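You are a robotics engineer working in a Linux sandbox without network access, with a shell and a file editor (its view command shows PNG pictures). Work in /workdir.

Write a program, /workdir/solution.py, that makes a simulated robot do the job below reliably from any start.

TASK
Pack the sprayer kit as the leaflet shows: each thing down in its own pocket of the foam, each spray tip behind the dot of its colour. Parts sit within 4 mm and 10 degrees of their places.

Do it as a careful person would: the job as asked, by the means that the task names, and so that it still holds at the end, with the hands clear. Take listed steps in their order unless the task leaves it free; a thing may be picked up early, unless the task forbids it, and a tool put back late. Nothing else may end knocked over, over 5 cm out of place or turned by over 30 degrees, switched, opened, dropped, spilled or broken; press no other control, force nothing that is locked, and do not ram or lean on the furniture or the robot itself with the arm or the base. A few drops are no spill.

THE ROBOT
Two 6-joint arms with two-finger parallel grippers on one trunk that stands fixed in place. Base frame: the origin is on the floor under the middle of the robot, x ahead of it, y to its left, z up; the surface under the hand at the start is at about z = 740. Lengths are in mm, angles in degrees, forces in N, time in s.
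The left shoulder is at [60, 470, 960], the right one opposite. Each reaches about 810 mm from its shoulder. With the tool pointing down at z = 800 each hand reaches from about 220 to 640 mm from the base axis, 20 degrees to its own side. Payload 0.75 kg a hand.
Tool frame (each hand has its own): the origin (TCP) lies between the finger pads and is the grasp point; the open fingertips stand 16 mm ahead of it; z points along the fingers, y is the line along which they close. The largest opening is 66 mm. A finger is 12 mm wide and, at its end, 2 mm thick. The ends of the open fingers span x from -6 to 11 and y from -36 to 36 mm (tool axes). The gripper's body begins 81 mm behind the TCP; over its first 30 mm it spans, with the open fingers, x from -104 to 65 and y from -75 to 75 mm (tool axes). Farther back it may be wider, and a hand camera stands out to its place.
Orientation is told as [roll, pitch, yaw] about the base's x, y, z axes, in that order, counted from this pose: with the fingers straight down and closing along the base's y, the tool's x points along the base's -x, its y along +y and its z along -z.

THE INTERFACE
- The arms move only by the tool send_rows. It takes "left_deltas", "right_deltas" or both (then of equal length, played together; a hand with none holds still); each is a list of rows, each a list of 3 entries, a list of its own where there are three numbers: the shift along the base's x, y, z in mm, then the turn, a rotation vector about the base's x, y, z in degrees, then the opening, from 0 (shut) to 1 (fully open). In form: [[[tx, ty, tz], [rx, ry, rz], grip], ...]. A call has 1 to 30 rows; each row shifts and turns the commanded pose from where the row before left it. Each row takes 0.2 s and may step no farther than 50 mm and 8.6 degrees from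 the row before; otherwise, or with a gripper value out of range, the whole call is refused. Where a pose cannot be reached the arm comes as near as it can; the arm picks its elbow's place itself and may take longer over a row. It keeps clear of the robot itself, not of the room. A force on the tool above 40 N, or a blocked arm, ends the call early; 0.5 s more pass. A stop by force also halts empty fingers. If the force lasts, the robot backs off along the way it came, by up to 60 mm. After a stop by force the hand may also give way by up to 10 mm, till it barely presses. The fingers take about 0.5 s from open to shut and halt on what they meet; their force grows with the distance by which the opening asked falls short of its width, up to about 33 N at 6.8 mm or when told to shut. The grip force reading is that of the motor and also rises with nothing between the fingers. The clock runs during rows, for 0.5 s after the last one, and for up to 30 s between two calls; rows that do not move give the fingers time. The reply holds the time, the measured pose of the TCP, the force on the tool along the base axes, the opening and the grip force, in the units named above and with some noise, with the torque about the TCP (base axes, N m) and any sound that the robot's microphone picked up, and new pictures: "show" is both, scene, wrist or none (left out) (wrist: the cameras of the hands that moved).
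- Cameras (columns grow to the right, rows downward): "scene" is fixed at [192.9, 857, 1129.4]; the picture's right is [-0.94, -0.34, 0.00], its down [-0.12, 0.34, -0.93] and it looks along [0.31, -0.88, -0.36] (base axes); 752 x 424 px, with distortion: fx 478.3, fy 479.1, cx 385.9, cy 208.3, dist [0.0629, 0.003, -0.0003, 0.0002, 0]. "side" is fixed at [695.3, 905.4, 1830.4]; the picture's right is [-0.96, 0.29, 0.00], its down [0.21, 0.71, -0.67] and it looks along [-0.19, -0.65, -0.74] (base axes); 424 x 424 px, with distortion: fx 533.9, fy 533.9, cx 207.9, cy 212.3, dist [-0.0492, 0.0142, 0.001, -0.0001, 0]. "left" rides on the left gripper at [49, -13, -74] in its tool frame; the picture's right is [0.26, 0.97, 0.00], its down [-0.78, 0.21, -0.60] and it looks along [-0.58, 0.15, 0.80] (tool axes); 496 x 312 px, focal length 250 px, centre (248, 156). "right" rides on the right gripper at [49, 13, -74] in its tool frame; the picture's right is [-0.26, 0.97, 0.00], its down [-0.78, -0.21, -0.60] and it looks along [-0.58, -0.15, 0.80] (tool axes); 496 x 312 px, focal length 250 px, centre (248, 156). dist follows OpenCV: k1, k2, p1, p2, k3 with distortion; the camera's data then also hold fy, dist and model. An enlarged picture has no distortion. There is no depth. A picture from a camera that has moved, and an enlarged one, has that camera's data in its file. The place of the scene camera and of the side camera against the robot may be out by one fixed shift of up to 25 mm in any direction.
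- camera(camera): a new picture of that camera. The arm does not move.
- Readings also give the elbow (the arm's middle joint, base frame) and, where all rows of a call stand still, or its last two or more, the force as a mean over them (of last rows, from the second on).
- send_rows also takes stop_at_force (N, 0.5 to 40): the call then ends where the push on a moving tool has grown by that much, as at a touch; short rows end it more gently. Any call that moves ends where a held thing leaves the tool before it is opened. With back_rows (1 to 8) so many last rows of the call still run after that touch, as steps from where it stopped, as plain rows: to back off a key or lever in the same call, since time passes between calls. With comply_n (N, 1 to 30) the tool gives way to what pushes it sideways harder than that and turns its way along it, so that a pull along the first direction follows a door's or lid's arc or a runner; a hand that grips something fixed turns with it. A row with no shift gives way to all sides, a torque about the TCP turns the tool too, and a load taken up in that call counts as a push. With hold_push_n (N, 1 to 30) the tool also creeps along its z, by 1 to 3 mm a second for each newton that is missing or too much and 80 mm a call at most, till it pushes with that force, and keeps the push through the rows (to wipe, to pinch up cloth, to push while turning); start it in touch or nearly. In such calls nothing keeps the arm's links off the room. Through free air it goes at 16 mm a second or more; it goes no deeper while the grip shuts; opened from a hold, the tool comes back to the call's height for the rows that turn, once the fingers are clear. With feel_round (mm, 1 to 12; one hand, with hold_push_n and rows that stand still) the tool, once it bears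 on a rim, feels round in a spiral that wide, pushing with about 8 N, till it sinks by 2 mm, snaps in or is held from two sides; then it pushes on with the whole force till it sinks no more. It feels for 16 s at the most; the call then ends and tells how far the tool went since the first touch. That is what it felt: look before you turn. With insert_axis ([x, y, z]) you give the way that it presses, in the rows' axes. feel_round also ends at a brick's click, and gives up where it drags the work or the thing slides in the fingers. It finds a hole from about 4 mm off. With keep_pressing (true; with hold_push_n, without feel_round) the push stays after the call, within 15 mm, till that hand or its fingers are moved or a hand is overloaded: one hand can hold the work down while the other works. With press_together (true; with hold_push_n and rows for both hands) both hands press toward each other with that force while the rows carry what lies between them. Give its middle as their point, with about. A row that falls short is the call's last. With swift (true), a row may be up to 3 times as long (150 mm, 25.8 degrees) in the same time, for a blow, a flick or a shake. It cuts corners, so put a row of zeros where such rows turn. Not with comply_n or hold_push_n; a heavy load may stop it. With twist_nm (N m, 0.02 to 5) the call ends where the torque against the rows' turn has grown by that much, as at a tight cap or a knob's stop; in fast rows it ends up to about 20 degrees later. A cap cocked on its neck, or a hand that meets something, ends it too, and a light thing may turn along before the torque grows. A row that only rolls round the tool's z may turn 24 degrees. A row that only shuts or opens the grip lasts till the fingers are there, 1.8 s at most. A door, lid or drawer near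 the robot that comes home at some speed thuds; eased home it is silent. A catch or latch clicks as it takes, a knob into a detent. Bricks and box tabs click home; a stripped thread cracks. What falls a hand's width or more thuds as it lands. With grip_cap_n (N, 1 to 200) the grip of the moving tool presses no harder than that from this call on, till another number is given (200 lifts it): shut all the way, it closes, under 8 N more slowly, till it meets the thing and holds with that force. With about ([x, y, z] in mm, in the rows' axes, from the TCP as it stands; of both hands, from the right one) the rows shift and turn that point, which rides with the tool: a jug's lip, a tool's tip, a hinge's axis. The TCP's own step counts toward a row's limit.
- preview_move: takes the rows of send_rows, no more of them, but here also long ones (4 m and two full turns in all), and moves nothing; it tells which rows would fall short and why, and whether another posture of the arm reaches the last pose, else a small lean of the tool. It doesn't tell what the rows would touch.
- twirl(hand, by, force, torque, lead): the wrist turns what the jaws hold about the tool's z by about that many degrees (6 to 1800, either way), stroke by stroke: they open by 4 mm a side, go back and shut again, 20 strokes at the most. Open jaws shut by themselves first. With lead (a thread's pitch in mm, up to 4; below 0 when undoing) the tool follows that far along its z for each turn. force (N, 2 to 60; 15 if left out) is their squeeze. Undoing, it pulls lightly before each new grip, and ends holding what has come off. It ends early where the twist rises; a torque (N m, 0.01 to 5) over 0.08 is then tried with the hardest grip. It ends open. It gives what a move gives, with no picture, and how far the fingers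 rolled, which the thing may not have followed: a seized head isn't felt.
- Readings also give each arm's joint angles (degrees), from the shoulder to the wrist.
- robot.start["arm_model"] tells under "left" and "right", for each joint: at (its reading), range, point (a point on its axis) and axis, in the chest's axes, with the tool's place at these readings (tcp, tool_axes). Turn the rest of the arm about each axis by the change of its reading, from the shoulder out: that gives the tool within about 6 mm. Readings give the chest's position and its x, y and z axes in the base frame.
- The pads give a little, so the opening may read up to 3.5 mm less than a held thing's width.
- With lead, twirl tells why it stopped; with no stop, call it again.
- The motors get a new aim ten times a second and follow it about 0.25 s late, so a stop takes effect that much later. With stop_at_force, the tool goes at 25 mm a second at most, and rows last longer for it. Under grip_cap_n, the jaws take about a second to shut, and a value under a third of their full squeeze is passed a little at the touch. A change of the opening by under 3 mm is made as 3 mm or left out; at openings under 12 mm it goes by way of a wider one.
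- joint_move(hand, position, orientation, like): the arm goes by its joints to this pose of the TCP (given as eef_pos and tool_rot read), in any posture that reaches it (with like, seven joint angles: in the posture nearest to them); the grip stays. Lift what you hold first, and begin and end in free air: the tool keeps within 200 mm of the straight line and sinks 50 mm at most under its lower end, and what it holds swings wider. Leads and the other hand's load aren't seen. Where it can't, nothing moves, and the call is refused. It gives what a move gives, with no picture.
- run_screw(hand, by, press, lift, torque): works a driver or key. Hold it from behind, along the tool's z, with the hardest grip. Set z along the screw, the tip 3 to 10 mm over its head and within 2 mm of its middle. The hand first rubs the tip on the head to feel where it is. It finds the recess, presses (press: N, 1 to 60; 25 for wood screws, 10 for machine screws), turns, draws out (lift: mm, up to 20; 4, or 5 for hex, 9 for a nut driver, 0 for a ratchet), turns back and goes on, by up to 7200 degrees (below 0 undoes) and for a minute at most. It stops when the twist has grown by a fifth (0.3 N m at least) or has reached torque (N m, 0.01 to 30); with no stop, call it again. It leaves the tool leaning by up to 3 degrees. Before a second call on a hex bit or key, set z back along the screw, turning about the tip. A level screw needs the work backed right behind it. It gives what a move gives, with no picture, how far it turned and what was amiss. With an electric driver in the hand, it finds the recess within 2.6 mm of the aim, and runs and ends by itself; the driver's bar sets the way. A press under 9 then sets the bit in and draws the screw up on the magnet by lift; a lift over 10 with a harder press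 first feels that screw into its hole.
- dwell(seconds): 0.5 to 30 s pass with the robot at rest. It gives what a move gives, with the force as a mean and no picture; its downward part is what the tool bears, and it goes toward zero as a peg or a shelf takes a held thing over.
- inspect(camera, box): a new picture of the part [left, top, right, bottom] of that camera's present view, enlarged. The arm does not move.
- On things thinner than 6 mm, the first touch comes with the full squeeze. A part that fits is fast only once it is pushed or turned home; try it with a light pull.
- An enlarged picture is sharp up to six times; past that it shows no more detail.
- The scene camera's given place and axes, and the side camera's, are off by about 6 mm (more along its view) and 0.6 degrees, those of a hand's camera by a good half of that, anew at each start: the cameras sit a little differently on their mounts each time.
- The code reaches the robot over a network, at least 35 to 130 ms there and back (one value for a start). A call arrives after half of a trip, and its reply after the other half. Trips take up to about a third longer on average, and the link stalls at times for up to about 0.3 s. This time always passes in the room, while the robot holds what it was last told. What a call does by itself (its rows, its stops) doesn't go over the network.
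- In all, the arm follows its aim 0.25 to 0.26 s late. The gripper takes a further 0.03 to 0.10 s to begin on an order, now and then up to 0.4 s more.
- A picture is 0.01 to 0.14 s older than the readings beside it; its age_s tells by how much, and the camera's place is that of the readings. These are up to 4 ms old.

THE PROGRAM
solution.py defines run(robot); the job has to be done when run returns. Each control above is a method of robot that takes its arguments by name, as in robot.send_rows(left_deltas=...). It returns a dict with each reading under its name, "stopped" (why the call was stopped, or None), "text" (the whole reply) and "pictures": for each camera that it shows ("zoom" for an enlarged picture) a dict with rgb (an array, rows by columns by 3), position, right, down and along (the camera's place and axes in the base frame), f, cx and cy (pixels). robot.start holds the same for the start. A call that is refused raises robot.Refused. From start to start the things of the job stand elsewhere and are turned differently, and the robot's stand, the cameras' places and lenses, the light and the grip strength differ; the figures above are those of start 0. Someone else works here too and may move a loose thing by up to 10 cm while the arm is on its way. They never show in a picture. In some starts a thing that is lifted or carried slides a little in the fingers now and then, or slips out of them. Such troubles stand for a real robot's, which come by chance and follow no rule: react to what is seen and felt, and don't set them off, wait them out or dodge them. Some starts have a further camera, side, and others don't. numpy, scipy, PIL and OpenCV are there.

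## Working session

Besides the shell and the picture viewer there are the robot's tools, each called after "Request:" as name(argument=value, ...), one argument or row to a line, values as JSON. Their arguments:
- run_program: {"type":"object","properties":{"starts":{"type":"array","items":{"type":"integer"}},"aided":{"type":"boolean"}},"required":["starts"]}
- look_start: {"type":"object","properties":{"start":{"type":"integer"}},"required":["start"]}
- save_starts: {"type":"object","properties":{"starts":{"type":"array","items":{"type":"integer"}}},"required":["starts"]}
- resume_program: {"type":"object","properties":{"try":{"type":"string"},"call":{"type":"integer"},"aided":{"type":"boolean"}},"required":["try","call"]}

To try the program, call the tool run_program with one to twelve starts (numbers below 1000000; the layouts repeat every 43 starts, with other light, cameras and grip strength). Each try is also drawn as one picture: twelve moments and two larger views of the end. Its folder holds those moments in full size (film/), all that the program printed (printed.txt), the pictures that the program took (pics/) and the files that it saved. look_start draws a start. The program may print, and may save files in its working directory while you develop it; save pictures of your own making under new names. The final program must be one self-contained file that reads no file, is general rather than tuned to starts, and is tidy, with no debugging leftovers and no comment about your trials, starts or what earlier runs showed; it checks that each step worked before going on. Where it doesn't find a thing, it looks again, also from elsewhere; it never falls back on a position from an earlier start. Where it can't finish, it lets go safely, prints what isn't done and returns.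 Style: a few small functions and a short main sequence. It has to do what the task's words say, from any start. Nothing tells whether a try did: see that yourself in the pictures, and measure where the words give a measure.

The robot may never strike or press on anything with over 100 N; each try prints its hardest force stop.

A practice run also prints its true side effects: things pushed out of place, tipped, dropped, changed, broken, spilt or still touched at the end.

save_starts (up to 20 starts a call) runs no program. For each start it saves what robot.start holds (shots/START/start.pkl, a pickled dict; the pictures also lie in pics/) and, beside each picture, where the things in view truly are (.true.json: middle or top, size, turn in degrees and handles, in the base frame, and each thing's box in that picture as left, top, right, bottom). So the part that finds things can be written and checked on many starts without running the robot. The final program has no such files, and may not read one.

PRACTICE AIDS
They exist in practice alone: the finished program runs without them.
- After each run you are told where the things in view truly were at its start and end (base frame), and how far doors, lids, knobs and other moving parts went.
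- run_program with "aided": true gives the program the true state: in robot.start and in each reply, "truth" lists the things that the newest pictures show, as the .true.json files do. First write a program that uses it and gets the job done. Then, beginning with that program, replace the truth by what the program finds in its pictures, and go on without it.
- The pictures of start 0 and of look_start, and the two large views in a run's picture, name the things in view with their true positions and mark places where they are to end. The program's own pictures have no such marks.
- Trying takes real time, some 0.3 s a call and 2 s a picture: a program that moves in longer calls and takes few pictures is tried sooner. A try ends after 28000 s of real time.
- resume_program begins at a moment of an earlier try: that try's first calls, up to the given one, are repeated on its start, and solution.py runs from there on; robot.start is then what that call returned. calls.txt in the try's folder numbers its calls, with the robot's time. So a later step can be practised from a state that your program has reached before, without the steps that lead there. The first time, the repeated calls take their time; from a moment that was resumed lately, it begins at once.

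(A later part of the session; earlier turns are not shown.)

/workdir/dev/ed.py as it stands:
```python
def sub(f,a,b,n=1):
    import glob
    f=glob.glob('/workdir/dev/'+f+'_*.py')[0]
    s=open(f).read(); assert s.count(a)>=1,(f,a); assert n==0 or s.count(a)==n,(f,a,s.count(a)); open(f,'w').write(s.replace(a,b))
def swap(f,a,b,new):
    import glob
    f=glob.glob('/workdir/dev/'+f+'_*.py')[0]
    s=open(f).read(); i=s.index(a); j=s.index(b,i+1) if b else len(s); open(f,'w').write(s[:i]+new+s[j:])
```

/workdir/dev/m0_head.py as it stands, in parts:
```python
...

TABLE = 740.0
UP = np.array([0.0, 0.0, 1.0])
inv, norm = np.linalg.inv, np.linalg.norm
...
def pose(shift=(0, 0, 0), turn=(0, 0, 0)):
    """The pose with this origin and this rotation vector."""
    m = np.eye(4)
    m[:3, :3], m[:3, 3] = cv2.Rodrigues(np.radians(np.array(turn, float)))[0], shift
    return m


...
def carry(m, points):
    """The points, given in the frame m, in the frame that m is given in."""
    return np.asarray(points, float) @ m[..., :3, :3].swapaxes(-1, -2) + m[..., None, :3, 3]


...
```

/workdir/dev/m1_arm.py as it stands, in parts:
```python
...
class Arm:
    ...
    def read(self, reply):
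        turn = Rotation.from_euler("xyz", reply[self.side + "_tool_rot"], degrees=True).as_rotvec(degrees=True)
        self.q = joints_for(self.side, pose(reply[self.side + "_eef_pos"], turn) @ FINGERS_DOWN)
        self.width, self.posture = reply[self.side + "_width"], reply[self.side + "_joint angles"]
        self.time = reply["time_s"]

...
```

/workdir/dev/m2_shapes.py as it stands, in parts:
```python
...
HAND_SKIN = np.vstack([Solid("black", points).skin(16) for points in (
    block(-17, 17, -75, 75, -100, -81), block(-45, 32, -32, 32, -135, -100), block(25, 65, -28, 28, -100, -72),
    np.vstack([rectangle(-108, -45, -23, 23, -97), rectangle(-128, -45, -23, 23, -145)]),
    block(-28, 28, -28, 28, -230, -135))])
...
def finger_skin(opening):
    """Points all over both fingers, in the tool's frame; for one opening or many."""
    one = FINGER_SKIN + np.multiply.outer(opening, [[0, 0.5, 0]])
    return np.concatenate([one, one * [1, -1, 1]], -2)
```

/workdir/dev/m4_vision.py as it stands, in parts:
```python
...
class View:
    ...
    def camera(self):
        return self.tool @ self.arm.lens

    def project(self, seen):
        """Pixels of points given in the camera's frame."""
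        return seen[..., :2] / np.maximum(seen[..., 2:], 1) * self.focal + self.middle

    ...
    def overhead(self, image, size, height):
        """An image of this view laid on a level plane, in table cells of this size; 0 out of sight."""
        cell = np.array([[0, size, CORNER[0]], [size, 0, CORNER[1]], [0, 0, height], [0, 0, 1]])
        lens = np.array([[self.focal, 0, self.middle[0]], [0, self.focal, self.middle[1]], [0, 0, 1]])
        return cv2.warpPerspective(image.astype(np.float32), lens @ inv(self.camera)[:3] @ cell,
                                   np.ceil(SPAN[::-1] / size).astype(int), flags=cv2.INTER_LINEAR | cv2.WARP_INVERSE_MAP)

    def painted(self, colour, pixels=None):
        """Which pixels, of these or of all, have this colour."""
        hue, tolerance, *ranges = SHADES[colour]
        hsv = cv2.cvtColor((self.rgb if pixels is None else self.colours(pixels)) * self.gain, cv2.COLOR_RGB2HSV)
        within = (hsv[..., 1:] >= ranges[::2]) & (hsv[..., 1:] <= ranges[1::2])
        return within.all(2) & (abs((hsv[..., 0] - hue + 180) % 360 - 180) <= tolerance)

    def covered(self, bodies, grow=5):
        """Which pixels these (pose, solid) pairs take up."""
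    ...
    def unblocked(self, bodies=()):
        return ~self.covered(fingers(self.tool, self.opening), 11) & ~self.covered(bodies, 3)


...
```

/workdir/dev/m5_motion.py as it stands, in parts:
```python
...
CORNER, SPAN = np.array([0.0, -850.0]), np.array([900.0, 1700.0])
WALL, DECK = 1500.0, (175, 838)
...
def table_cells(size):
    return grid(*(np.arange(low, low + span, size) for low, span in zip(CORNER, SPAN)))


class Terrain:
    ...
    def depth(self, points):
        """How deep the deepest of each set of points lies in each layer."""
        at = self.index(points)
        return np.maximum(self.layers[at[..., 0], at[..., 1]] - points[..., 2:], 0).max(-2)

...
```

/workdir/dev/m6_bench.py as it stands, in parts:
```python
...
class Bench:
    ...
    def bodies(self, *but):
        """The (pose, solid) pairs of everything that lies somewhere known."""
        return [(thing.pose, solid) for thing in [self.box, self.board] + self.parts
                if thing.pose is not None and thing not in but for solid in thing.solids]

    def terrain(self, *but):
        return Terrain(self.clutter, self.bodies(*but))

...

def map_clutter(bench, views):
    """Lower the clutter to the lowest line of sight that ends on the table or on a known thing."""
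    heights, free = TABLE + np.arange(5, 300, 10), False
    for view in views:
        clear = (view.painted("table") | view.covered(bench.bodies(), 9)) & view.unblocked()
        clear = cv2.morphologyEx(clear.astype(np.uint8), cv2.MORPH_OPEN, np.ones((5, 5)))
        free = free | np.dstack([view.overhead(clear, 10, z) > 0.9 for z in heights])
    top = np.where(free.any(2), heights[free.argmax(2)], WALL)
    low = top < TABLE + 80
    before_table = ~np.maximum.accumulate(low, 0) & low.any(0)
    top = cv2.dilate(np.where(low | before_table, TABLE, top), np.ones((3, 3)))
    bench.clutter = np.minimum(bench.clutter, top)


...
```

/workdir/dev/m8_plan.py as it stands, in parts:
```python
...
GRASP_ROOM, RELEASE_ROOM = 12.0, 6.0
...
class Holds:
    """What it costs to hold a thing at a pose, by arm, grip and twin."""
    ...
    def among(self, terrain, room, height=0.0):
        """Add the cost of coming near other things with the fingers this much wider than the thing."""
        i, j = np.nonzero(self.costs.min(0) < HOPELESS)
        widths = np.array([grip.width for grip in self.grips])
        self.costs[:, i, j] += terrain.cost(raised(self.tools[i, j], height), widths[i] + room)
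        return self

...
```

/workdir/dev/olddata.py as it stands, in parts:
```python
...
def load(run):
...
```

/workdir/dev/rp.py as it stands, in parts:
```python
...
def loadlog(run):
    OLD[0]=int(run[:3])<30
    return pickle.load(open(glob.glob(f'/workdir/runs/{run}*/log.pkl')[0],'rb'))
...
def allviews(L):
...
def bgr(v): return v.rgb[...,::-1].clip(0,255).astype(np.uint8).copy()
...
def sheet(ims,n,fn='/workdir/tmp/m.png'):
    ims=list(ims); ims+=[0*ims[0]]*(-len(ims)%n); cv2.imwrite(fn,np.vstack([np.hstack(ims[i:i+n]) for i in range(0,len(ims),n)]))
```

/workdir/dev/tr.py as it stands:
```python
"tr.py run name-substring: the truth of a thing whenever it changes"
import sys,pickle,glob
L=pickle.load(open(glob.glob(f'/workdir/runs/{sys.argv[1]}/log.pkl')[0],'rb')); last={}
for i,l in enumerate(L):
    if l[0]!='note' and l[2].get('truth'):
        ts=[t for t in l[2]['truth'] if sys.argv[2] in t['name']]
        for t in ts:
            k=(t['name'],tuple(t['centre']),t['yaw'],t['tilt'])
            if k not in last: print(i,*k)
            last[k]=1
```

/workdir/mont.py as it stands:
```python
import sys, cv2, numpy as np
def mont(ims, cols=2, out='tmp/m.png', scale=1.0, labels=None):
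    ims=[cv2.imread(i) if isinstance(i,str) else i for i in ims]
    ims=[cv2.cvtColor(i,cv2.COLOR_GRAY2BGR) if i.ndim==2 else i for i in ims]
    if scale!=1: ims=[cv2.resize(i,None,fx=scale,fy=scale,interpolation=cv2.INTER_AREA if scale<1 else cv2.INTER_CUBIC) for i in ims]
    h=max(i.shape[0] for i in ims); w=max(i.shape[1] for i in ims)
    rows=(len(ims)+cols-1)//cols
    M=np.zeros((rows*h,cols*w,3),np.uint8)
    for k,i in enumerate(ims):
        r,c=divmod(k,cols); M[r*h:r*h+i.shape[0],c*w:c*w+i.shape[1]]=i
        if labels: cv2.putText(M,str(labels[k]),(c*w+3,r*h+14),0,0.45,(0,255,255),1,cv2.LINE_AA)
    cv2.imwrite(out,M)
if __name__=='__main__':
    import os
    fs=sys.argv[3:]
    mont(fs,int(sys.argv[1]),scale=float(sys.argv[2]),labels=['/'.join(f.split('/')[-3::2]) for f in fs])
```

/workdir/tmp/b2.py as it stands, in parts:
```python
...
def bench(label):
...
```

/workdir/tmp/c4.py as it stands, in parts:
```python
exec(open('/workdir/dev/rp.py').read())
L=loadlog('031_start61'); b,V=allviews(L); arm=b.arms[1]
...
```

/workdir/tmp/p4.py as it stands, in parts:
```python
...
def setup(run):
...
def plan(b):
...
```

```bash
cd /workdir; cat runs/034_start53/printed.txt | head -30; cat > tmp/q1.py <<'E'
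exec(open('/workdir/tmp/p4.py').read().split("if __name__")[0])
run=sys.argv[1]; b=setup(run)
c=np.clip((b.clutter-TABLE)/300*255,0,255).astype(np.uint8); im=cv2.applyColorMap(cv2.resize(c,None,fx=6,fy=6,interpolation=0),cv2.COLORMAP_JET)
for pl,s in b.bodies():
    p=((carry(pl,s.points)[:,:2]-CORNER)/10*6+3)[:,::-1].astype(np.int32); cv2.polylines(im,[cv2.convexHull(p)],True,(255,255,255),1)
cv2.imwrite('/workdir/tmp/m.png',im[::-1,::-1])
E
python3 tmp/q1.py 034_start53; ls runs/034_start53 runs/034_start53/film | head -30
```

```text
INJECTED drop of sprayer lift 0.62 at [522. 346. 830.]
the sprayer does not go into its pocket
the sprayer does not go into its pocket
the bottle needs a second look
INJECTED drop of battery travel 0.95 at [338. -25. 874.]
there is no hold on the adaptor
there is no hold on the adaptor
there is no hold on the adaptor
there is no hold on the adaptor
there is no hold on the adaptor
there is no hold on the adaptor
there is no hold on the adaptor
there is no hold on the adaptor
INJECTED drop of funnel lift 0.68 at [ 420. -519.  841.]
INJECTED drop of red tip travel 0.68 at [ 441. -188.  873.]
there is no hold on the adaptor
there is no hold on the adaptor
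there is no hold on the adaptor
there is no hold on the adaptor
there is no hold on the adaptor
there is no hold on the adaptor
there is no hold on the adaptor
there is no hold on the adaptor
Not done: not known to lie in its pocket: adaptor
cpu 435 s, 1248 calls
runs/034_start53:
calls.txt
film
film.png
log.pkl
pics
printed.txt
say.txt
solution.py

runs/034_start53/film:
00_0s.png
01_56s.png
02_130s.png
03_230s.png
04_405s.png
05_621s.png
06_858s.png
07_1126s.png
08_1393s.png
09_1714s.png
10_2112s.png
11_2526s.png
```

View /workdir/tmp/m.png

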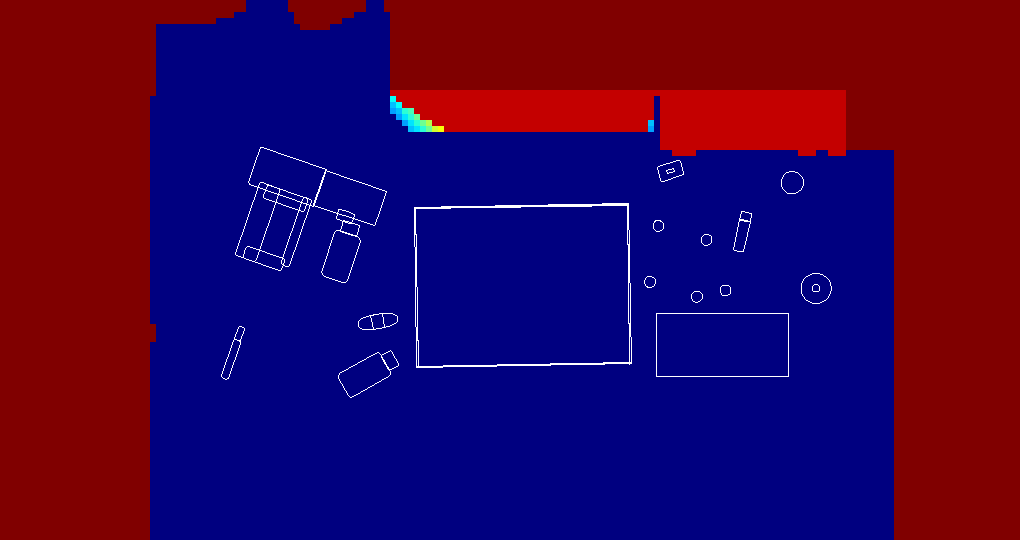

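View /workdir/runs/034_start53/film.png

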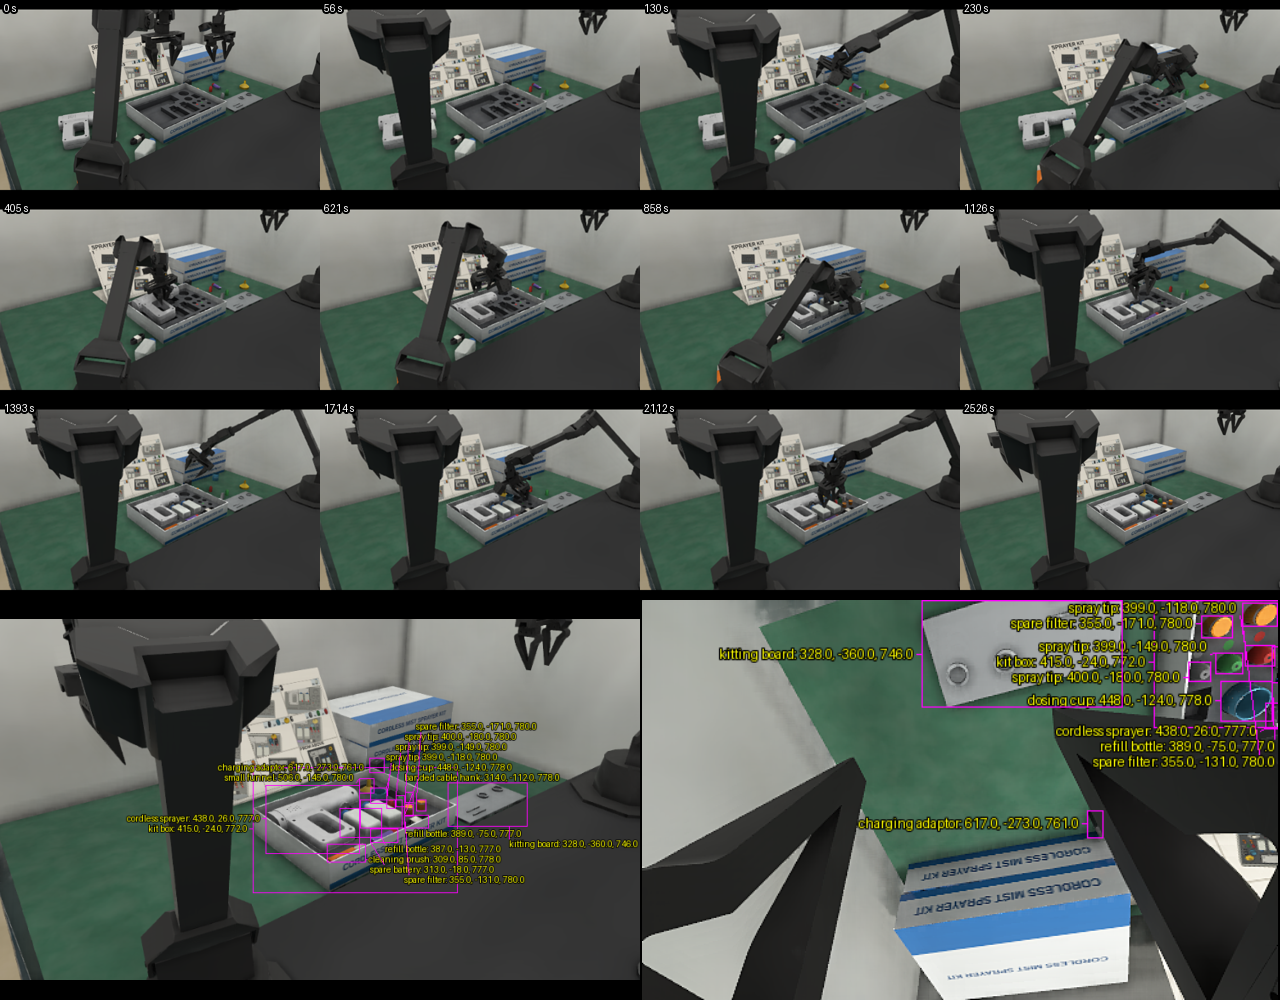

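```bash
cd /workdir; grep -n "adaptor" runs/034_start53/say.txt | head -8; cat > tmp/q2.py <<'E'
exec(open('/workdir/tmp/p4.py').read().split("if __name__")[0])
run=sys.argv[1]; b=setup(run); L=loadlog(run)
for p in b.parts[:6]: p.pose=b.box.pose@p.seat
p=b.parts[6]; p.pose=[l[2][2] for l in L if l[0]=='note' and l[1]=='check' and l[2][0]=='adaptor'][0]
print(p.pose); t=b.terrain()
h=Holds(b.arms,p,p.pose); c0=h.costs.copy(); h.among(t,GRASP_ROOM)
for g in range(len(p.grips)//2):
  for w in range(2):
    T=h.tools[g,w]
    if h.costs[1,g,w]<1000 or c0[1,g,w]<60:
        print(g,w,p.grips[g].width,'dir',T[:3,2],'free %.0f total %.0f'%(c0[1,g,w],h.costs[1,g,w]),t.depth(carry(T,finger_skin(p.grips[g].width+12))),t.depth(carry(T,HAND_SKIN)))
print(b.clutter[60:70,50:64]-TABLE)
E
python3 tmp/q2.py 034_start53 | cut -c1-150 | awk 'NR%2==1 || NR>50' | head -60
```

```text
10:  find adaptor 0.77 (array([ 610.3, -272.5,  761. ]), 0) [0.77, 0.77, 0.57, 0.47, 0.03, 0.03]
21:PLAN {np.str_('battery'): (np.str_('travel'), 0.9529766948216081), np.str_('sprayer'): (np.str_('lift'), 0.6229491743522184), np.str_('red tip'): (np.str_('travel'), 0.6786135016117829), np.str_('adaptor'): (np.str_('travel'), 0.7324642914352084), np.str_('funnel'): (np.str_('lift'), 0.6792728023561676), None: None}
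222:adaptor right cost 510 total 554 lean 15 ('stop', array([ 482., -414.,  740.]), 0) None
223:TROUBLE there is no hold on the adaptor 
225:  check adaptor q 0.93 n 383 [ 0.1 -0.8 -0.3 -0.2  0.5  0.5  0. ]
226:adaptor right cost 508 total 551 lean 5 ('stop', array([ 426., -450.,  740.]), 0) None
227:TROUBLE there is no hold on the adaptor 
229:  check adaptor q 0.91 n 373 [ 0.1  0.1  0.2  0.  -0.   0.  -0.1]
[[   0.95   -0.32    0.01  610.21]
 [  -0.01   -0.      1.    739.65]
6 0 25.8 dir [-0.12  0.32 -0.94] free 510 total 510 [246.36 249.83 268.51] [195.6 195.6 205.6]
7 1 25.8 dir [ 0.07 -0.25 -0.97] free 511 total 511 [236.06 247.68 268.52] [132.9  151.97 177.69]
8 1 25.8 dir [ 0.05 -0.17 -0.98] free 509 total 509 [237.25 248.77 267.01] [152.08 159.   174.91]
9 1 25.8 dir [ 0.02 -0.09 -1.  ] free 508 total 508 [238.61 249.94 267.76] [159.88 159.88 172.85]
10 1 25.8 dir [-0.01 -0.   -1.  ] free 7 total 8540 [240.12 251.17 268.51] [161.51 161.51 171.52]
11 1 25.8 dir [-0.04  0.08 -1.  ] free 7 total 8582 [240.72 251.41 268.51] [162.84 162.84 172.84]
12 1 25.8 dir [-0.06  0.16 -0.98] free 8 total 8643 [241.46 251.71 268.51] [164.9 164.9 174.9]
13 1 25.8 dir [-0.09  0.24 -0.97] free 9 total 8893 [242.33 252.05 268.51] [175.29 175.29 185.29]
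24 0 40 dir [ 0.54  0.18 -0.82] free 6 total 2247 [  0.     0.   263.43] [100.24 100.24 120.43]
26 0 40 dir [ 0.39  0.13 -0.91] free 1 total 2660 [  0.     0.   263.35] [118.97 118.97 136.43]
28 0 40 dir [ 0.24  0.08 -0.97] free 1 total 3028 [  0.   189.3  265.31] [131.16 132.75 145.66]
30 0 40 dir [ 0.07  0.02 -1.  ] free 1 total 7587 [215.79 227.12 267.36] [141.15 141.16 169.29]
[[  0.   0.   0.   0.   0.   0.   0.   0.   0.   0.   0.   0.   0.   0.]
 [  0.   0.   0.   0.   0.   0.   0.   0.   0.   0.   0.   0.   0.   0.]
 [  0.   0.   0.   0. 280. 280. 280. 280.   0.   0.   0.   0.   0.   0.]
 [280. 280. 280. 280. 280. 280. 280. 280. 280. 280.   0.   0.   0.   0.]
 [280. 280. 280. 280. 280. 280. 280. 280. 280. 280.   0.  85. 280. 280.]
```

```bash
cd /workdir; python3 dev/tr.py 034_start53 adaptor | head; ls runs | grep -E "start(10|53|96)$"; ls shots | tr '\n' ' '; python3 - <<'E'
import json,glob
for s in (0,10):
    names={}
    for f in glob.glob(f'/workdir/shots/{s}/**/*.true.json',recursive=True):
        d=json.load(open(f)); d=d if isinstance(d,list) else d.get('things',d)
        for t in d: names[t['name']]={k:v for k,v in t.items() if k not in('name','box')}
    for k,v in names.items(): print(s,k,str(v)[:130])
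E
```

```text
0 charging adaptor (617.0, -273.0, 761.0) 19.0 0
022_start10
023_start10
034_start53
0 1 10 11 12 13 14 15 16 17 18 19 2 3 4 5 6 7 8 9 0 kit box {'centre': [547.0, -60.0, 772.0], 'size': [358.0, 268.0, 64.0], 'yaw': -93.0, 'tilt': 0, 'foot_top_z': [740.0, 804.0]}
0 cordless sprayer {'centre': [619.0, 277.0, 764.0], 'size': [222.0, 185.0, 54.0], 'yaw': -92.0, 'tilt': 3, 'foot_top_z': [733.0, 796.0]}
0 refill bottle {'centre': [437.0, 178.0, 762.0], 'size': [44.0, 98.0, 44.0], 'yaw': -94.0, 'tilt': 0, 'foot_top_z': [740.0, 784.0]}
0 cleaning brush {'centre': [414.0, 431.0, 748.0], 'size': [90.0, 12.0, 16.0], 'yaw': -43.0, 'tilt': 0, 'foot_top_z': [740.0, 756.0]}
0 spare battery {'centre': [616.0, -283.0, 749.0], 'size': [65.0, 18.0, 18.0], 'yaw': -21.0, 'tilt': 0, 'foot_top_z': [740.0, 758.0]}
0 banded cable hank {'centre': [427.0, 291.0, 749.0], 'size': [68.0, 24.0, 18.0], 'yaw': 113.0, 'tilt': 0, 'foot_top_z': [740.0, 758.0]}
0 small funnel {'centre': [686.0, -536.0, 762.0], 'size': [50.0, 50.0, 44.0], 'yaw': 39.0, 'tilt': 0, 'foot_top_z': [740.0, 784.0]}
0 dosing cup {'centre': [581.0, -620.0, 761.0], 'size': [37.0, 37.0, 42.0], 'yaw': 8.0, 'tilt': 0, 'foot_top_z': [740.0, 782.0]}
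0 charging adaptor {'centre': [602.0, -446.0, 761.0], 'size': [26.0, 40.0, 42.0], 'yaw': 17.0, 'tilt': 0, 'foot_top_z': [740.0, 782.0]}
0 spray tip {'centre': [547.0, -291.0, 755.0], 'size': [18.0, 18.0, 31.0], 'yaw': 32.0, 'tilt': 0, 'foot_top_z': [740.0, 771.0]}
0 spare filter {'centre': [613.0, -373.0, 756.0], 'size': [18.0, 18.0, 32.0], 'yaw': -116.0, 'tilt': 0, 'foot_top_z': [740.0, 772.0]}
0 kitting board {'centre': [428.0, -410.0, 746.0], 'size': [220.0, 105.0, 13.0], 'yaw': -90.0, 'tilt': 0, 'foot_top_z': [740.0, 753.0]}
10 kit box {'centre': [425.0, -27.0, 772.0], 'size': [358.0, 268.0, 64.0], 'yaw': -89.0, 'tilt': 0, 'foot_top_z': [740.0, 804.0]}
10 cordless sprayer {'centre': [532.0, 334.0, 764.0], 'size': [222.0, 185.0, 54.0], 'yaw': -109.0, 'tilt': 3, 'foot_top_z': [733.0, 796.0]}
10 refill bottle {'centre': [280.0, 229.0, 762.0], 'size': [44.0, 98.0, 44.0], 'yaw': -150.0, 'tilt': 0, 'foot_top_z': [740.0, 784.0]}
10 cleaning brush {'centre': [312.0, 455.0, 748.0], 'size': [90.0, 12.0, 16.0], 'yaw': -19.0, 'tilt': 0, 'foot_top_z': [740.0, 756.0]}
10 spare battery {'centre': [516.0, -394.0, 749.0], 'size': [65.0, 18.0, 18.0], 'yaw': -12.0, 'tilt': 0, 'foot_top_z': [740.0, 758.0]}
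10 banded cable hank {'centre': [365.0, 214.0, 749.0], 'size': [68.0, 24.0, 18.0], 'yaw': 100.0, 'tilt': 0, 'foot_top_z': [740.0, 758.0]}
10 small funnel {'centre': [422.0, -516.0, 762.0], 'size': [50.0, 50.0, 44.0], 'yaw': 172.0, 'tilt': 0, 'foot_top_z': [740.0, 784.0]}
10 dosing cup {'centre': [597.0, -476.0, 761.0], 'size': [37.0, 37.0, 42.0], 'yaw': 145.0, 'tilt': 0, 'foot_top_z': [740.0, 782.0]}
10 charging adaptor {'centre': [617.0, -273.0, 761.0], 'size': [26.0, 40.0, 42.0], 'yaw': 19.0, 'tilt': 0, 'foot_top_z': [740.0, 782.0]}
10 spray tip {'centre': [408.0, -318.0, 755.0], 'size': [18.0, 18.0, 31.0], 'yaw': -104.0, 'tilt': 0, 'foot_top_z': [740.0, 771.0]}
10 spare filter {'centre': [525.0, -253.0, 756.0], 'size': [18.0, 18.0, 32.0], 'yaw': -79.0, 'tilt': 0, 'foot_top_z': [740.0, 772.0]}
10 kitting board {'centre': [328.0, -360.0, 746.0], 'size': [220.0, 105.0, 13.0], 'yaw': -90.0, 'tilt': 0, 'foot_top_z': [740.0, 753.0]}
```

```bash
cd /workdir; cat > tmp/q3.py <<'E'
exec(open('/workdir/dev/rp.py').read())
L=loadlog(sys.argv[1]); b,V=allviews(L)
ims=[]
for k in map(int,sys.argv[2:]):
    v=V[k]; im=bgr(v)
    for z,col in((740,(0,0,255)),(740+192,(0,255,255)),(740+280,(255,0,255))):
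        for x in (640,):
            p=np.array([(x,y,z) for y in range(-560,-240,10)],float); s=carry(inv(v.camera),p)
            for q in v.project(s[s[:,2]>20]): cv2.circle(im,tuple(q.astype(int)),1,col,-1)
    cv2.putText(im,str(k)+str(v.camera[:3,3].round()),(3,14),0,0.5,(0,255,0)); ims.append(im)
sheet(ims,3)
E
python3 tmp/q3.py 034_start53 16 17 18 19 20 21 22 23 13
```

```text
(no output)
```

View /workdir/tmp/m.png

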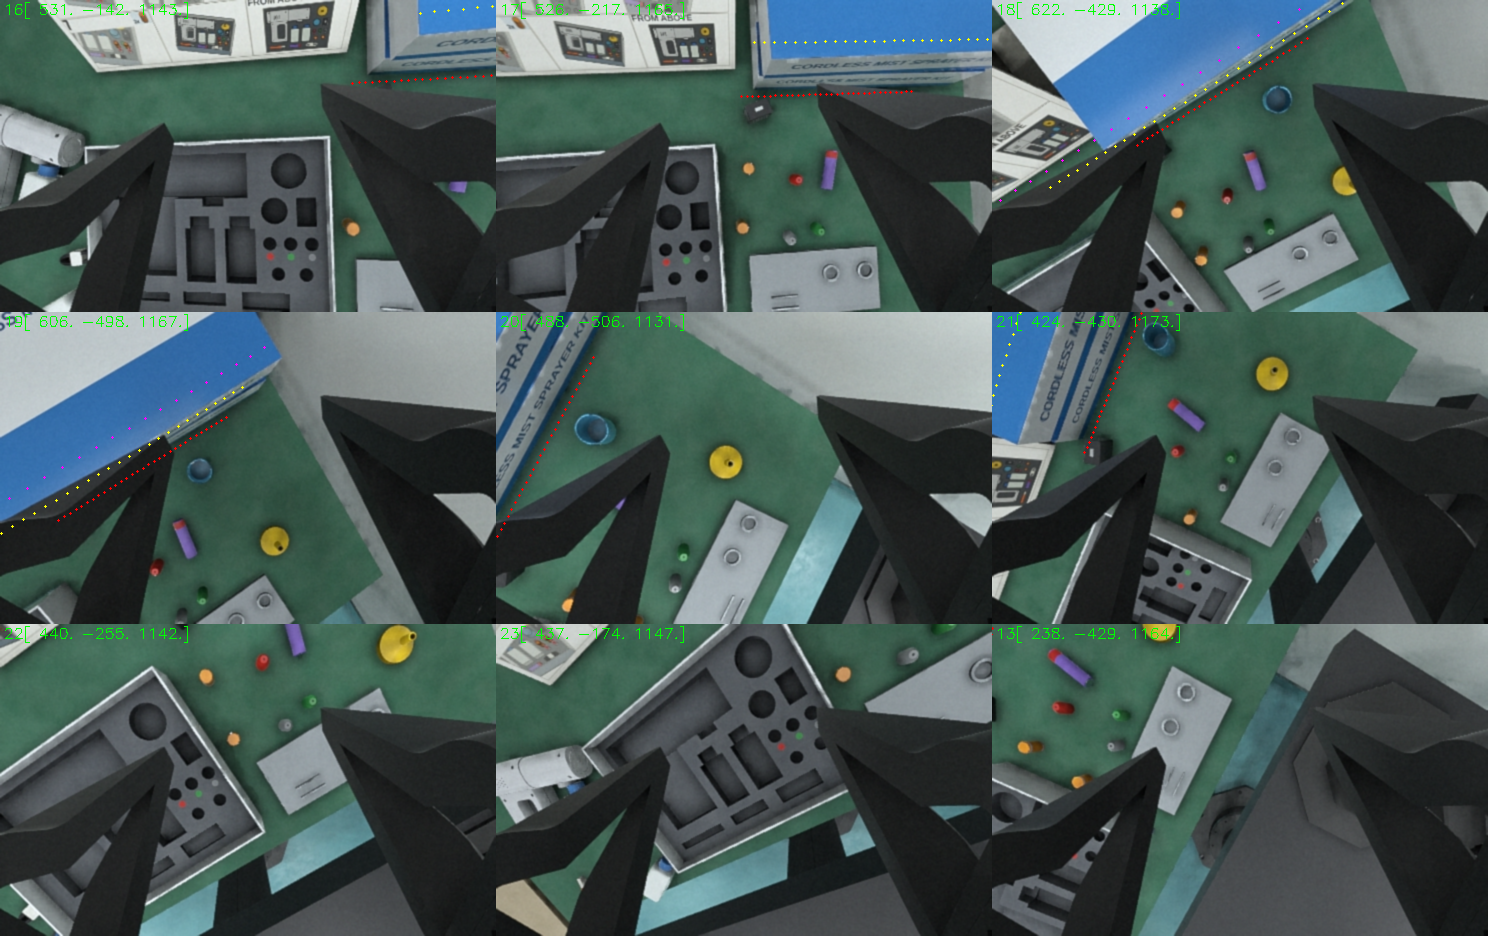

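```bash
cd /workdir; python3 - <<'E'
import cv2,glob,numpy as np
ims=[]
for s in range(20):
    f=glob.glob(f'shots/{s}/**/*scene.png',recursive=True)[0]; im=cv2.resize(cv2.imread(f),(376,212),interpolation=cv2.INTER_AREA); cv2.putText(im,str(s),(3,14),0,0.5,(0,255,0)); ims.append(im)
cv2.imwrite('tmp/m.png',np.vstack([np.hstack(ims[i:i+4]) for i in range(0,20,4)]))
E
```

```text
(no output)
```

View /workdir/tmp/m.png

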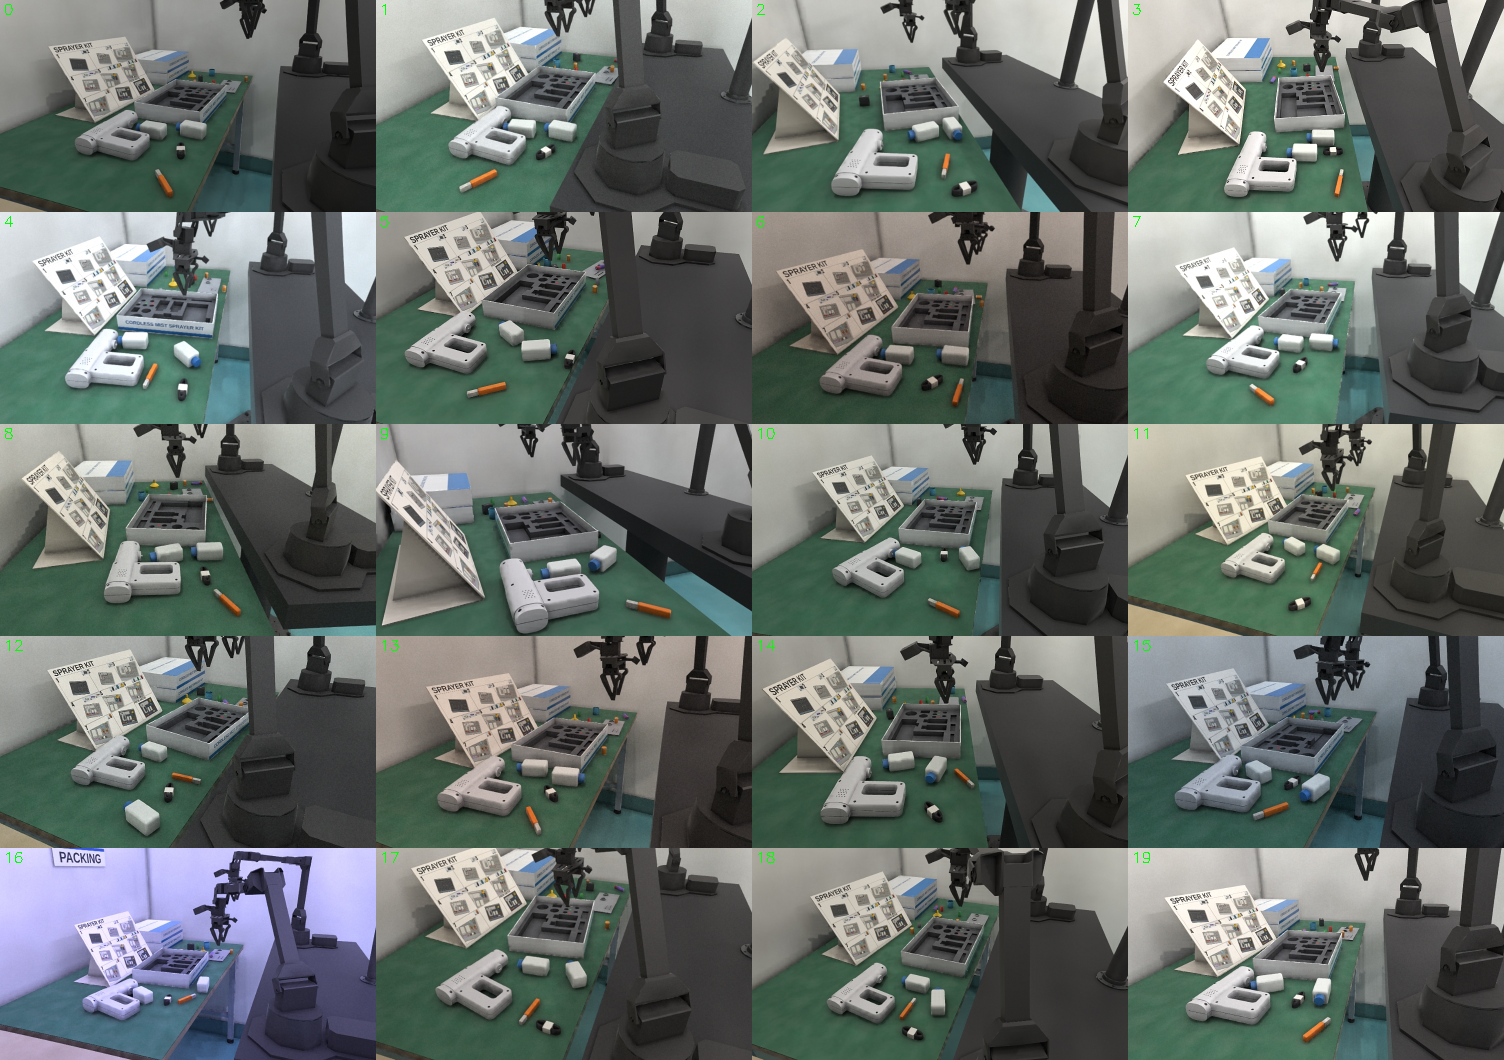

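```bash
cd /workdir; cat > tmp/q4.py <<'E'
exec(open('/workdir/dev/rp.py').read())
import json
for run in ('034_start53','034_start50','031_start58'):
    L=loadlog(run); b,V=allviews(L); V=V[12:24]; out=[]
    for z in range(100,200,10):
        M=[(v.overhead(v.painted('blue')&v.unblocked(),4,TABLE+z),v.overhead(v.unblocked(),4,TABLE+z)) for v in V]
        a=sum(m[0] for m in M); n=sum(m[1] for m in M); sel=(n>1.9); sel[:150]=False
        out.append((z,int((a*(n-a)/np.maximum(n,1))[sel].sum())))
    print(run,out)
rows=[]
for s in range(20):
    T={}
    for f in glob.glob(f'/workdir/shots/{s}/**/*.true.json',recursive=True):
        d=json.load(open(f)); d=d if isinstance(d,list) else d.get('things',d)
        for t in d: T[(t['name'],tuple(t['centre']))]=t
    bd=[t for t in T.values() if 'board' in t['name']]
    if not bd: continue
    bd=bd[0]; F=inv(pose(bd['centre'],(0,0,bd['yaw']+90)))
    r=[(round(carry(F,[t['centre']])[0][0]),round(carry(F,[t['centre']])[0][1]),t['name'].split()[-1]) for t in T.values() if t['centre'][1]<-150 and 'board' not in t['name']]
    print(s,bd['centre'][:2],bd['yaw'],sorted(r)[-3:])
E
python3 tmp/q4.py
```

```text
034_start53 [(100, 734), (110, 554), (120, 414), (130, 284), (140, 255), (150, 290), (160, 302), (170, 325), (180, 310), (190, 280)]
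034_start50 [(100, 802), (110, 688), (120, 553), (130, 495), (140, 432), (150, 472), (160, 428), (170, 446), (180, 397), (190, 405)]
031_start58 [(100, 478), (110, 400), (120, 350), (130, 311), (140, 317), (150, 260), (160, 249), (170, 214), (180, 206), (190, 191)]
0 [428.0, -410.0] -90.0 [(185, 37, 'filter'), (188, 127, 'battery'), (258, -126, 'funnel')]
1 [265.0, -297.0] -96.0 [(229, -146, 'adaptor'), (242, 87, 'funnel'), (280, -7, 'cup')]
2 [328.0, -460.0] -90.0 [(193, 78, 'funnel'), (275, 271, 'adaptor'), (294, 80, 'filter')]
3 [319.0, -429.0] -90.0 [(262, -12, 'tip'), (265, -108, 'funnel'), (285, 98, 'battery')]
4 [378.0, -410.0] -90.0 [(233, 156, 'tip'), (234, -194, 'cup'), (280, -102, 'tip')]
5 [340.0, -453.0] -105.0 [(225, 185, 'funnel'), (238, 102, 'cup'), (249, -7, 'tip')]
6 [391.0, -317.0] -81.0 [(166, 65, 'tip'), (175, -5, 'cup'), (272, 27, 'funnel')]
7 [378.0, -310.0] -90.0 [(208, -156, 'cup'), (227, -95, 'filter'), (291, 64, 'adaptor')]
8 [278.0, -310.0] -90.0 [(209, -183, 'funnel'), (244, -88, 'tip'), (261, 36, 'cup')]
9 [328.0, -310.0] -90.0 [(238, -139, 'tip'), (253, 62, 'cup'), (270, -12, 'adaptor')]
10 [328.0, -360.0] -90.0 [(197, 107, 'filter'), (269, -116, 'cup'), (289, 87, 'adaptor')]
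11 [378.0, -310.0] -90.0 [(203, -100, 'cup'), (208, -1, 'adaptor'), (266, -63, 'filter')]
12 [327.0, -366.0] -91.0 [(228, 106, 'tip'), (274, -70, 'adaptor'), (284, 69, 'funnel')]
13 [417.0, -322.0] -87.0 [(206, -29, 'funnel'), (214, -144, 'tip'), (270, 37, 'tip')]
14 [328.0, -460.0] -90.0 [(218, 83, 'funnel'), (272, 180, 'adaptor'), (294, -27, 'filter')]
15 [440.0, -315.0] -96.0 [(230, -112, 'battery'), (237, 99, 'funnel'), (241, 4, 'filter')]
16 [478.0, -410.0] -90.0 [(163, -107, 'tip'), (194, -59, 'adaptor'), (213, 44, 'filter')]
17 [328.0, -410.0] -90.0 [(197, -84, 'cup'), (197, 32, 'tip'), (264, 30, 'funnel')]
18 [328.0, -460.0] -90.0 [(271, 158, 'tip'), (276, 234, 'filter'), (280, -104, 'battery')]
19 [368.0, -350.0] -94.0 [(204, -29, 'cup'), (211, 142, 'funnel'), (227, 50, 'battery')]
```

```bash
cd /workdir; mkdir -p old/v034; cp dev/m[0-9]_*.py old/v034/; python3 - <<'E'
exec(open('dev/ed.py').read())
swap('m6','def map_clutter','    top = np.where(free.any(2)','''def map_clutter(bench, views):
    """Lower the clutter to the lowest line of sight that ends on the table, on a known thing or on a carton's lid."""
    heights, free = TABLE + np.arange(5, 300, 10), False
    for view in views:
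        ground = view.painted("table") | view.covered(bench.bodies(), 9)
        ground, lids = (cv2.morphologyEx((mask & view.unblocked()).astype(np.uint8), cv2.MORPH_OPEN, np.ones((5, 5)))
                        for mask in (ground, ground | view.painted("blue")))
        free = free | np.dstack([view.overhead(lids if z > CARTON_TOP else ground, 10, z) > 0.9 for z in heights])
''')
sub('m0','TABLE = 740.0','TABLE, CARTON_TOP = 740.0, 890.0')
E
cat > tmp/p5.py <<'E'
exec(open('/workdir/tmp/p4.py').read().split("if __name__")[0])
def setup2(run):
    b=setup(run); L=loadlog(run); b2,V=allviews(L)
    near=(abs(table_cells(10))<=[740,560]).all(2); b.clutter=np.where(near,TABLE+280,WALL)
    map_clutter(b,V[:24]); return b
def picture(b,k=4):
    c=np.clip((b.clutter-TABLE)/300*255,0,255).astype(np.uint8); im=cv2.applyColorMap(cv2.resize(c,None,fx=k,fy=k,interpolation=0),cv2.COLORMAP_JET)
    for pl,s in b.bodies():
        p=((carry(pl,s.points)[:,:2]-CORNER)/10*k)[:,::-1].astype(np.int32); cv2.polylines(im,[cv2.convexHull(p)],True,(255,255,255),1)
    return np.ascontiguousarray(im[::-1,::-1])
if __name__=='__main__':
    ims=[]
    for r in sys.argv[1:]:
        b=setup2(r); ims.append(picture(b))
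        if r.endswith('53'): print((b.clutter[61:70,48:64]-TABLE).astype(int))
        print(r,plan(b),flush=True)
    sheet(ims,2)
E
python3 tmp/p5.py 034_start53 034_start50 031_start61 031_start59 031_start46 031_start55
```

```text
[[  0   0   0   0   0   0   0   0   0   0   0   0   0   0   0   0]
 [  0   0   0   0   0   0   0   0   0   0   0   0   0   0   0   0]
 [  0   0   0   0   0   0   0   0   0   0   0   0   0   0   0   0]
 [155 155 155 155 155 155 155 155 155 155   0   0   0   0   0   0]
 [155 155 155 155 155 155 155 155 155 155 155 155   0   0   0   0]
 [155 155 155 155 155 155 155 155 155 155 155 155   0   0   0   0]
 [155 155 155 155 155 155 155 155 155 175 175 175   0   0   0   0]
 [155 155 155 155 155 155 155 155 155 175 175 175   0  95 280 280]
 [155 155 155 155 155 155 155 155 155 280 280 280   0 280 280 280]]
034_start53 adapt:r32/30  cpu 15
034_start50  cpu 13
031_start61 batte:r87/26  cpu 25
031_start59 spray:l2/18 @0,3 DRAG[ 0. 80.] l26/48  bottl:DRAG[ -0. -40.] l1/10 @0,0 r10/45  cpu 30
031_start46 batte:r73/28  filte:r44/42  cpu 21
031_start55  cpu 17
```

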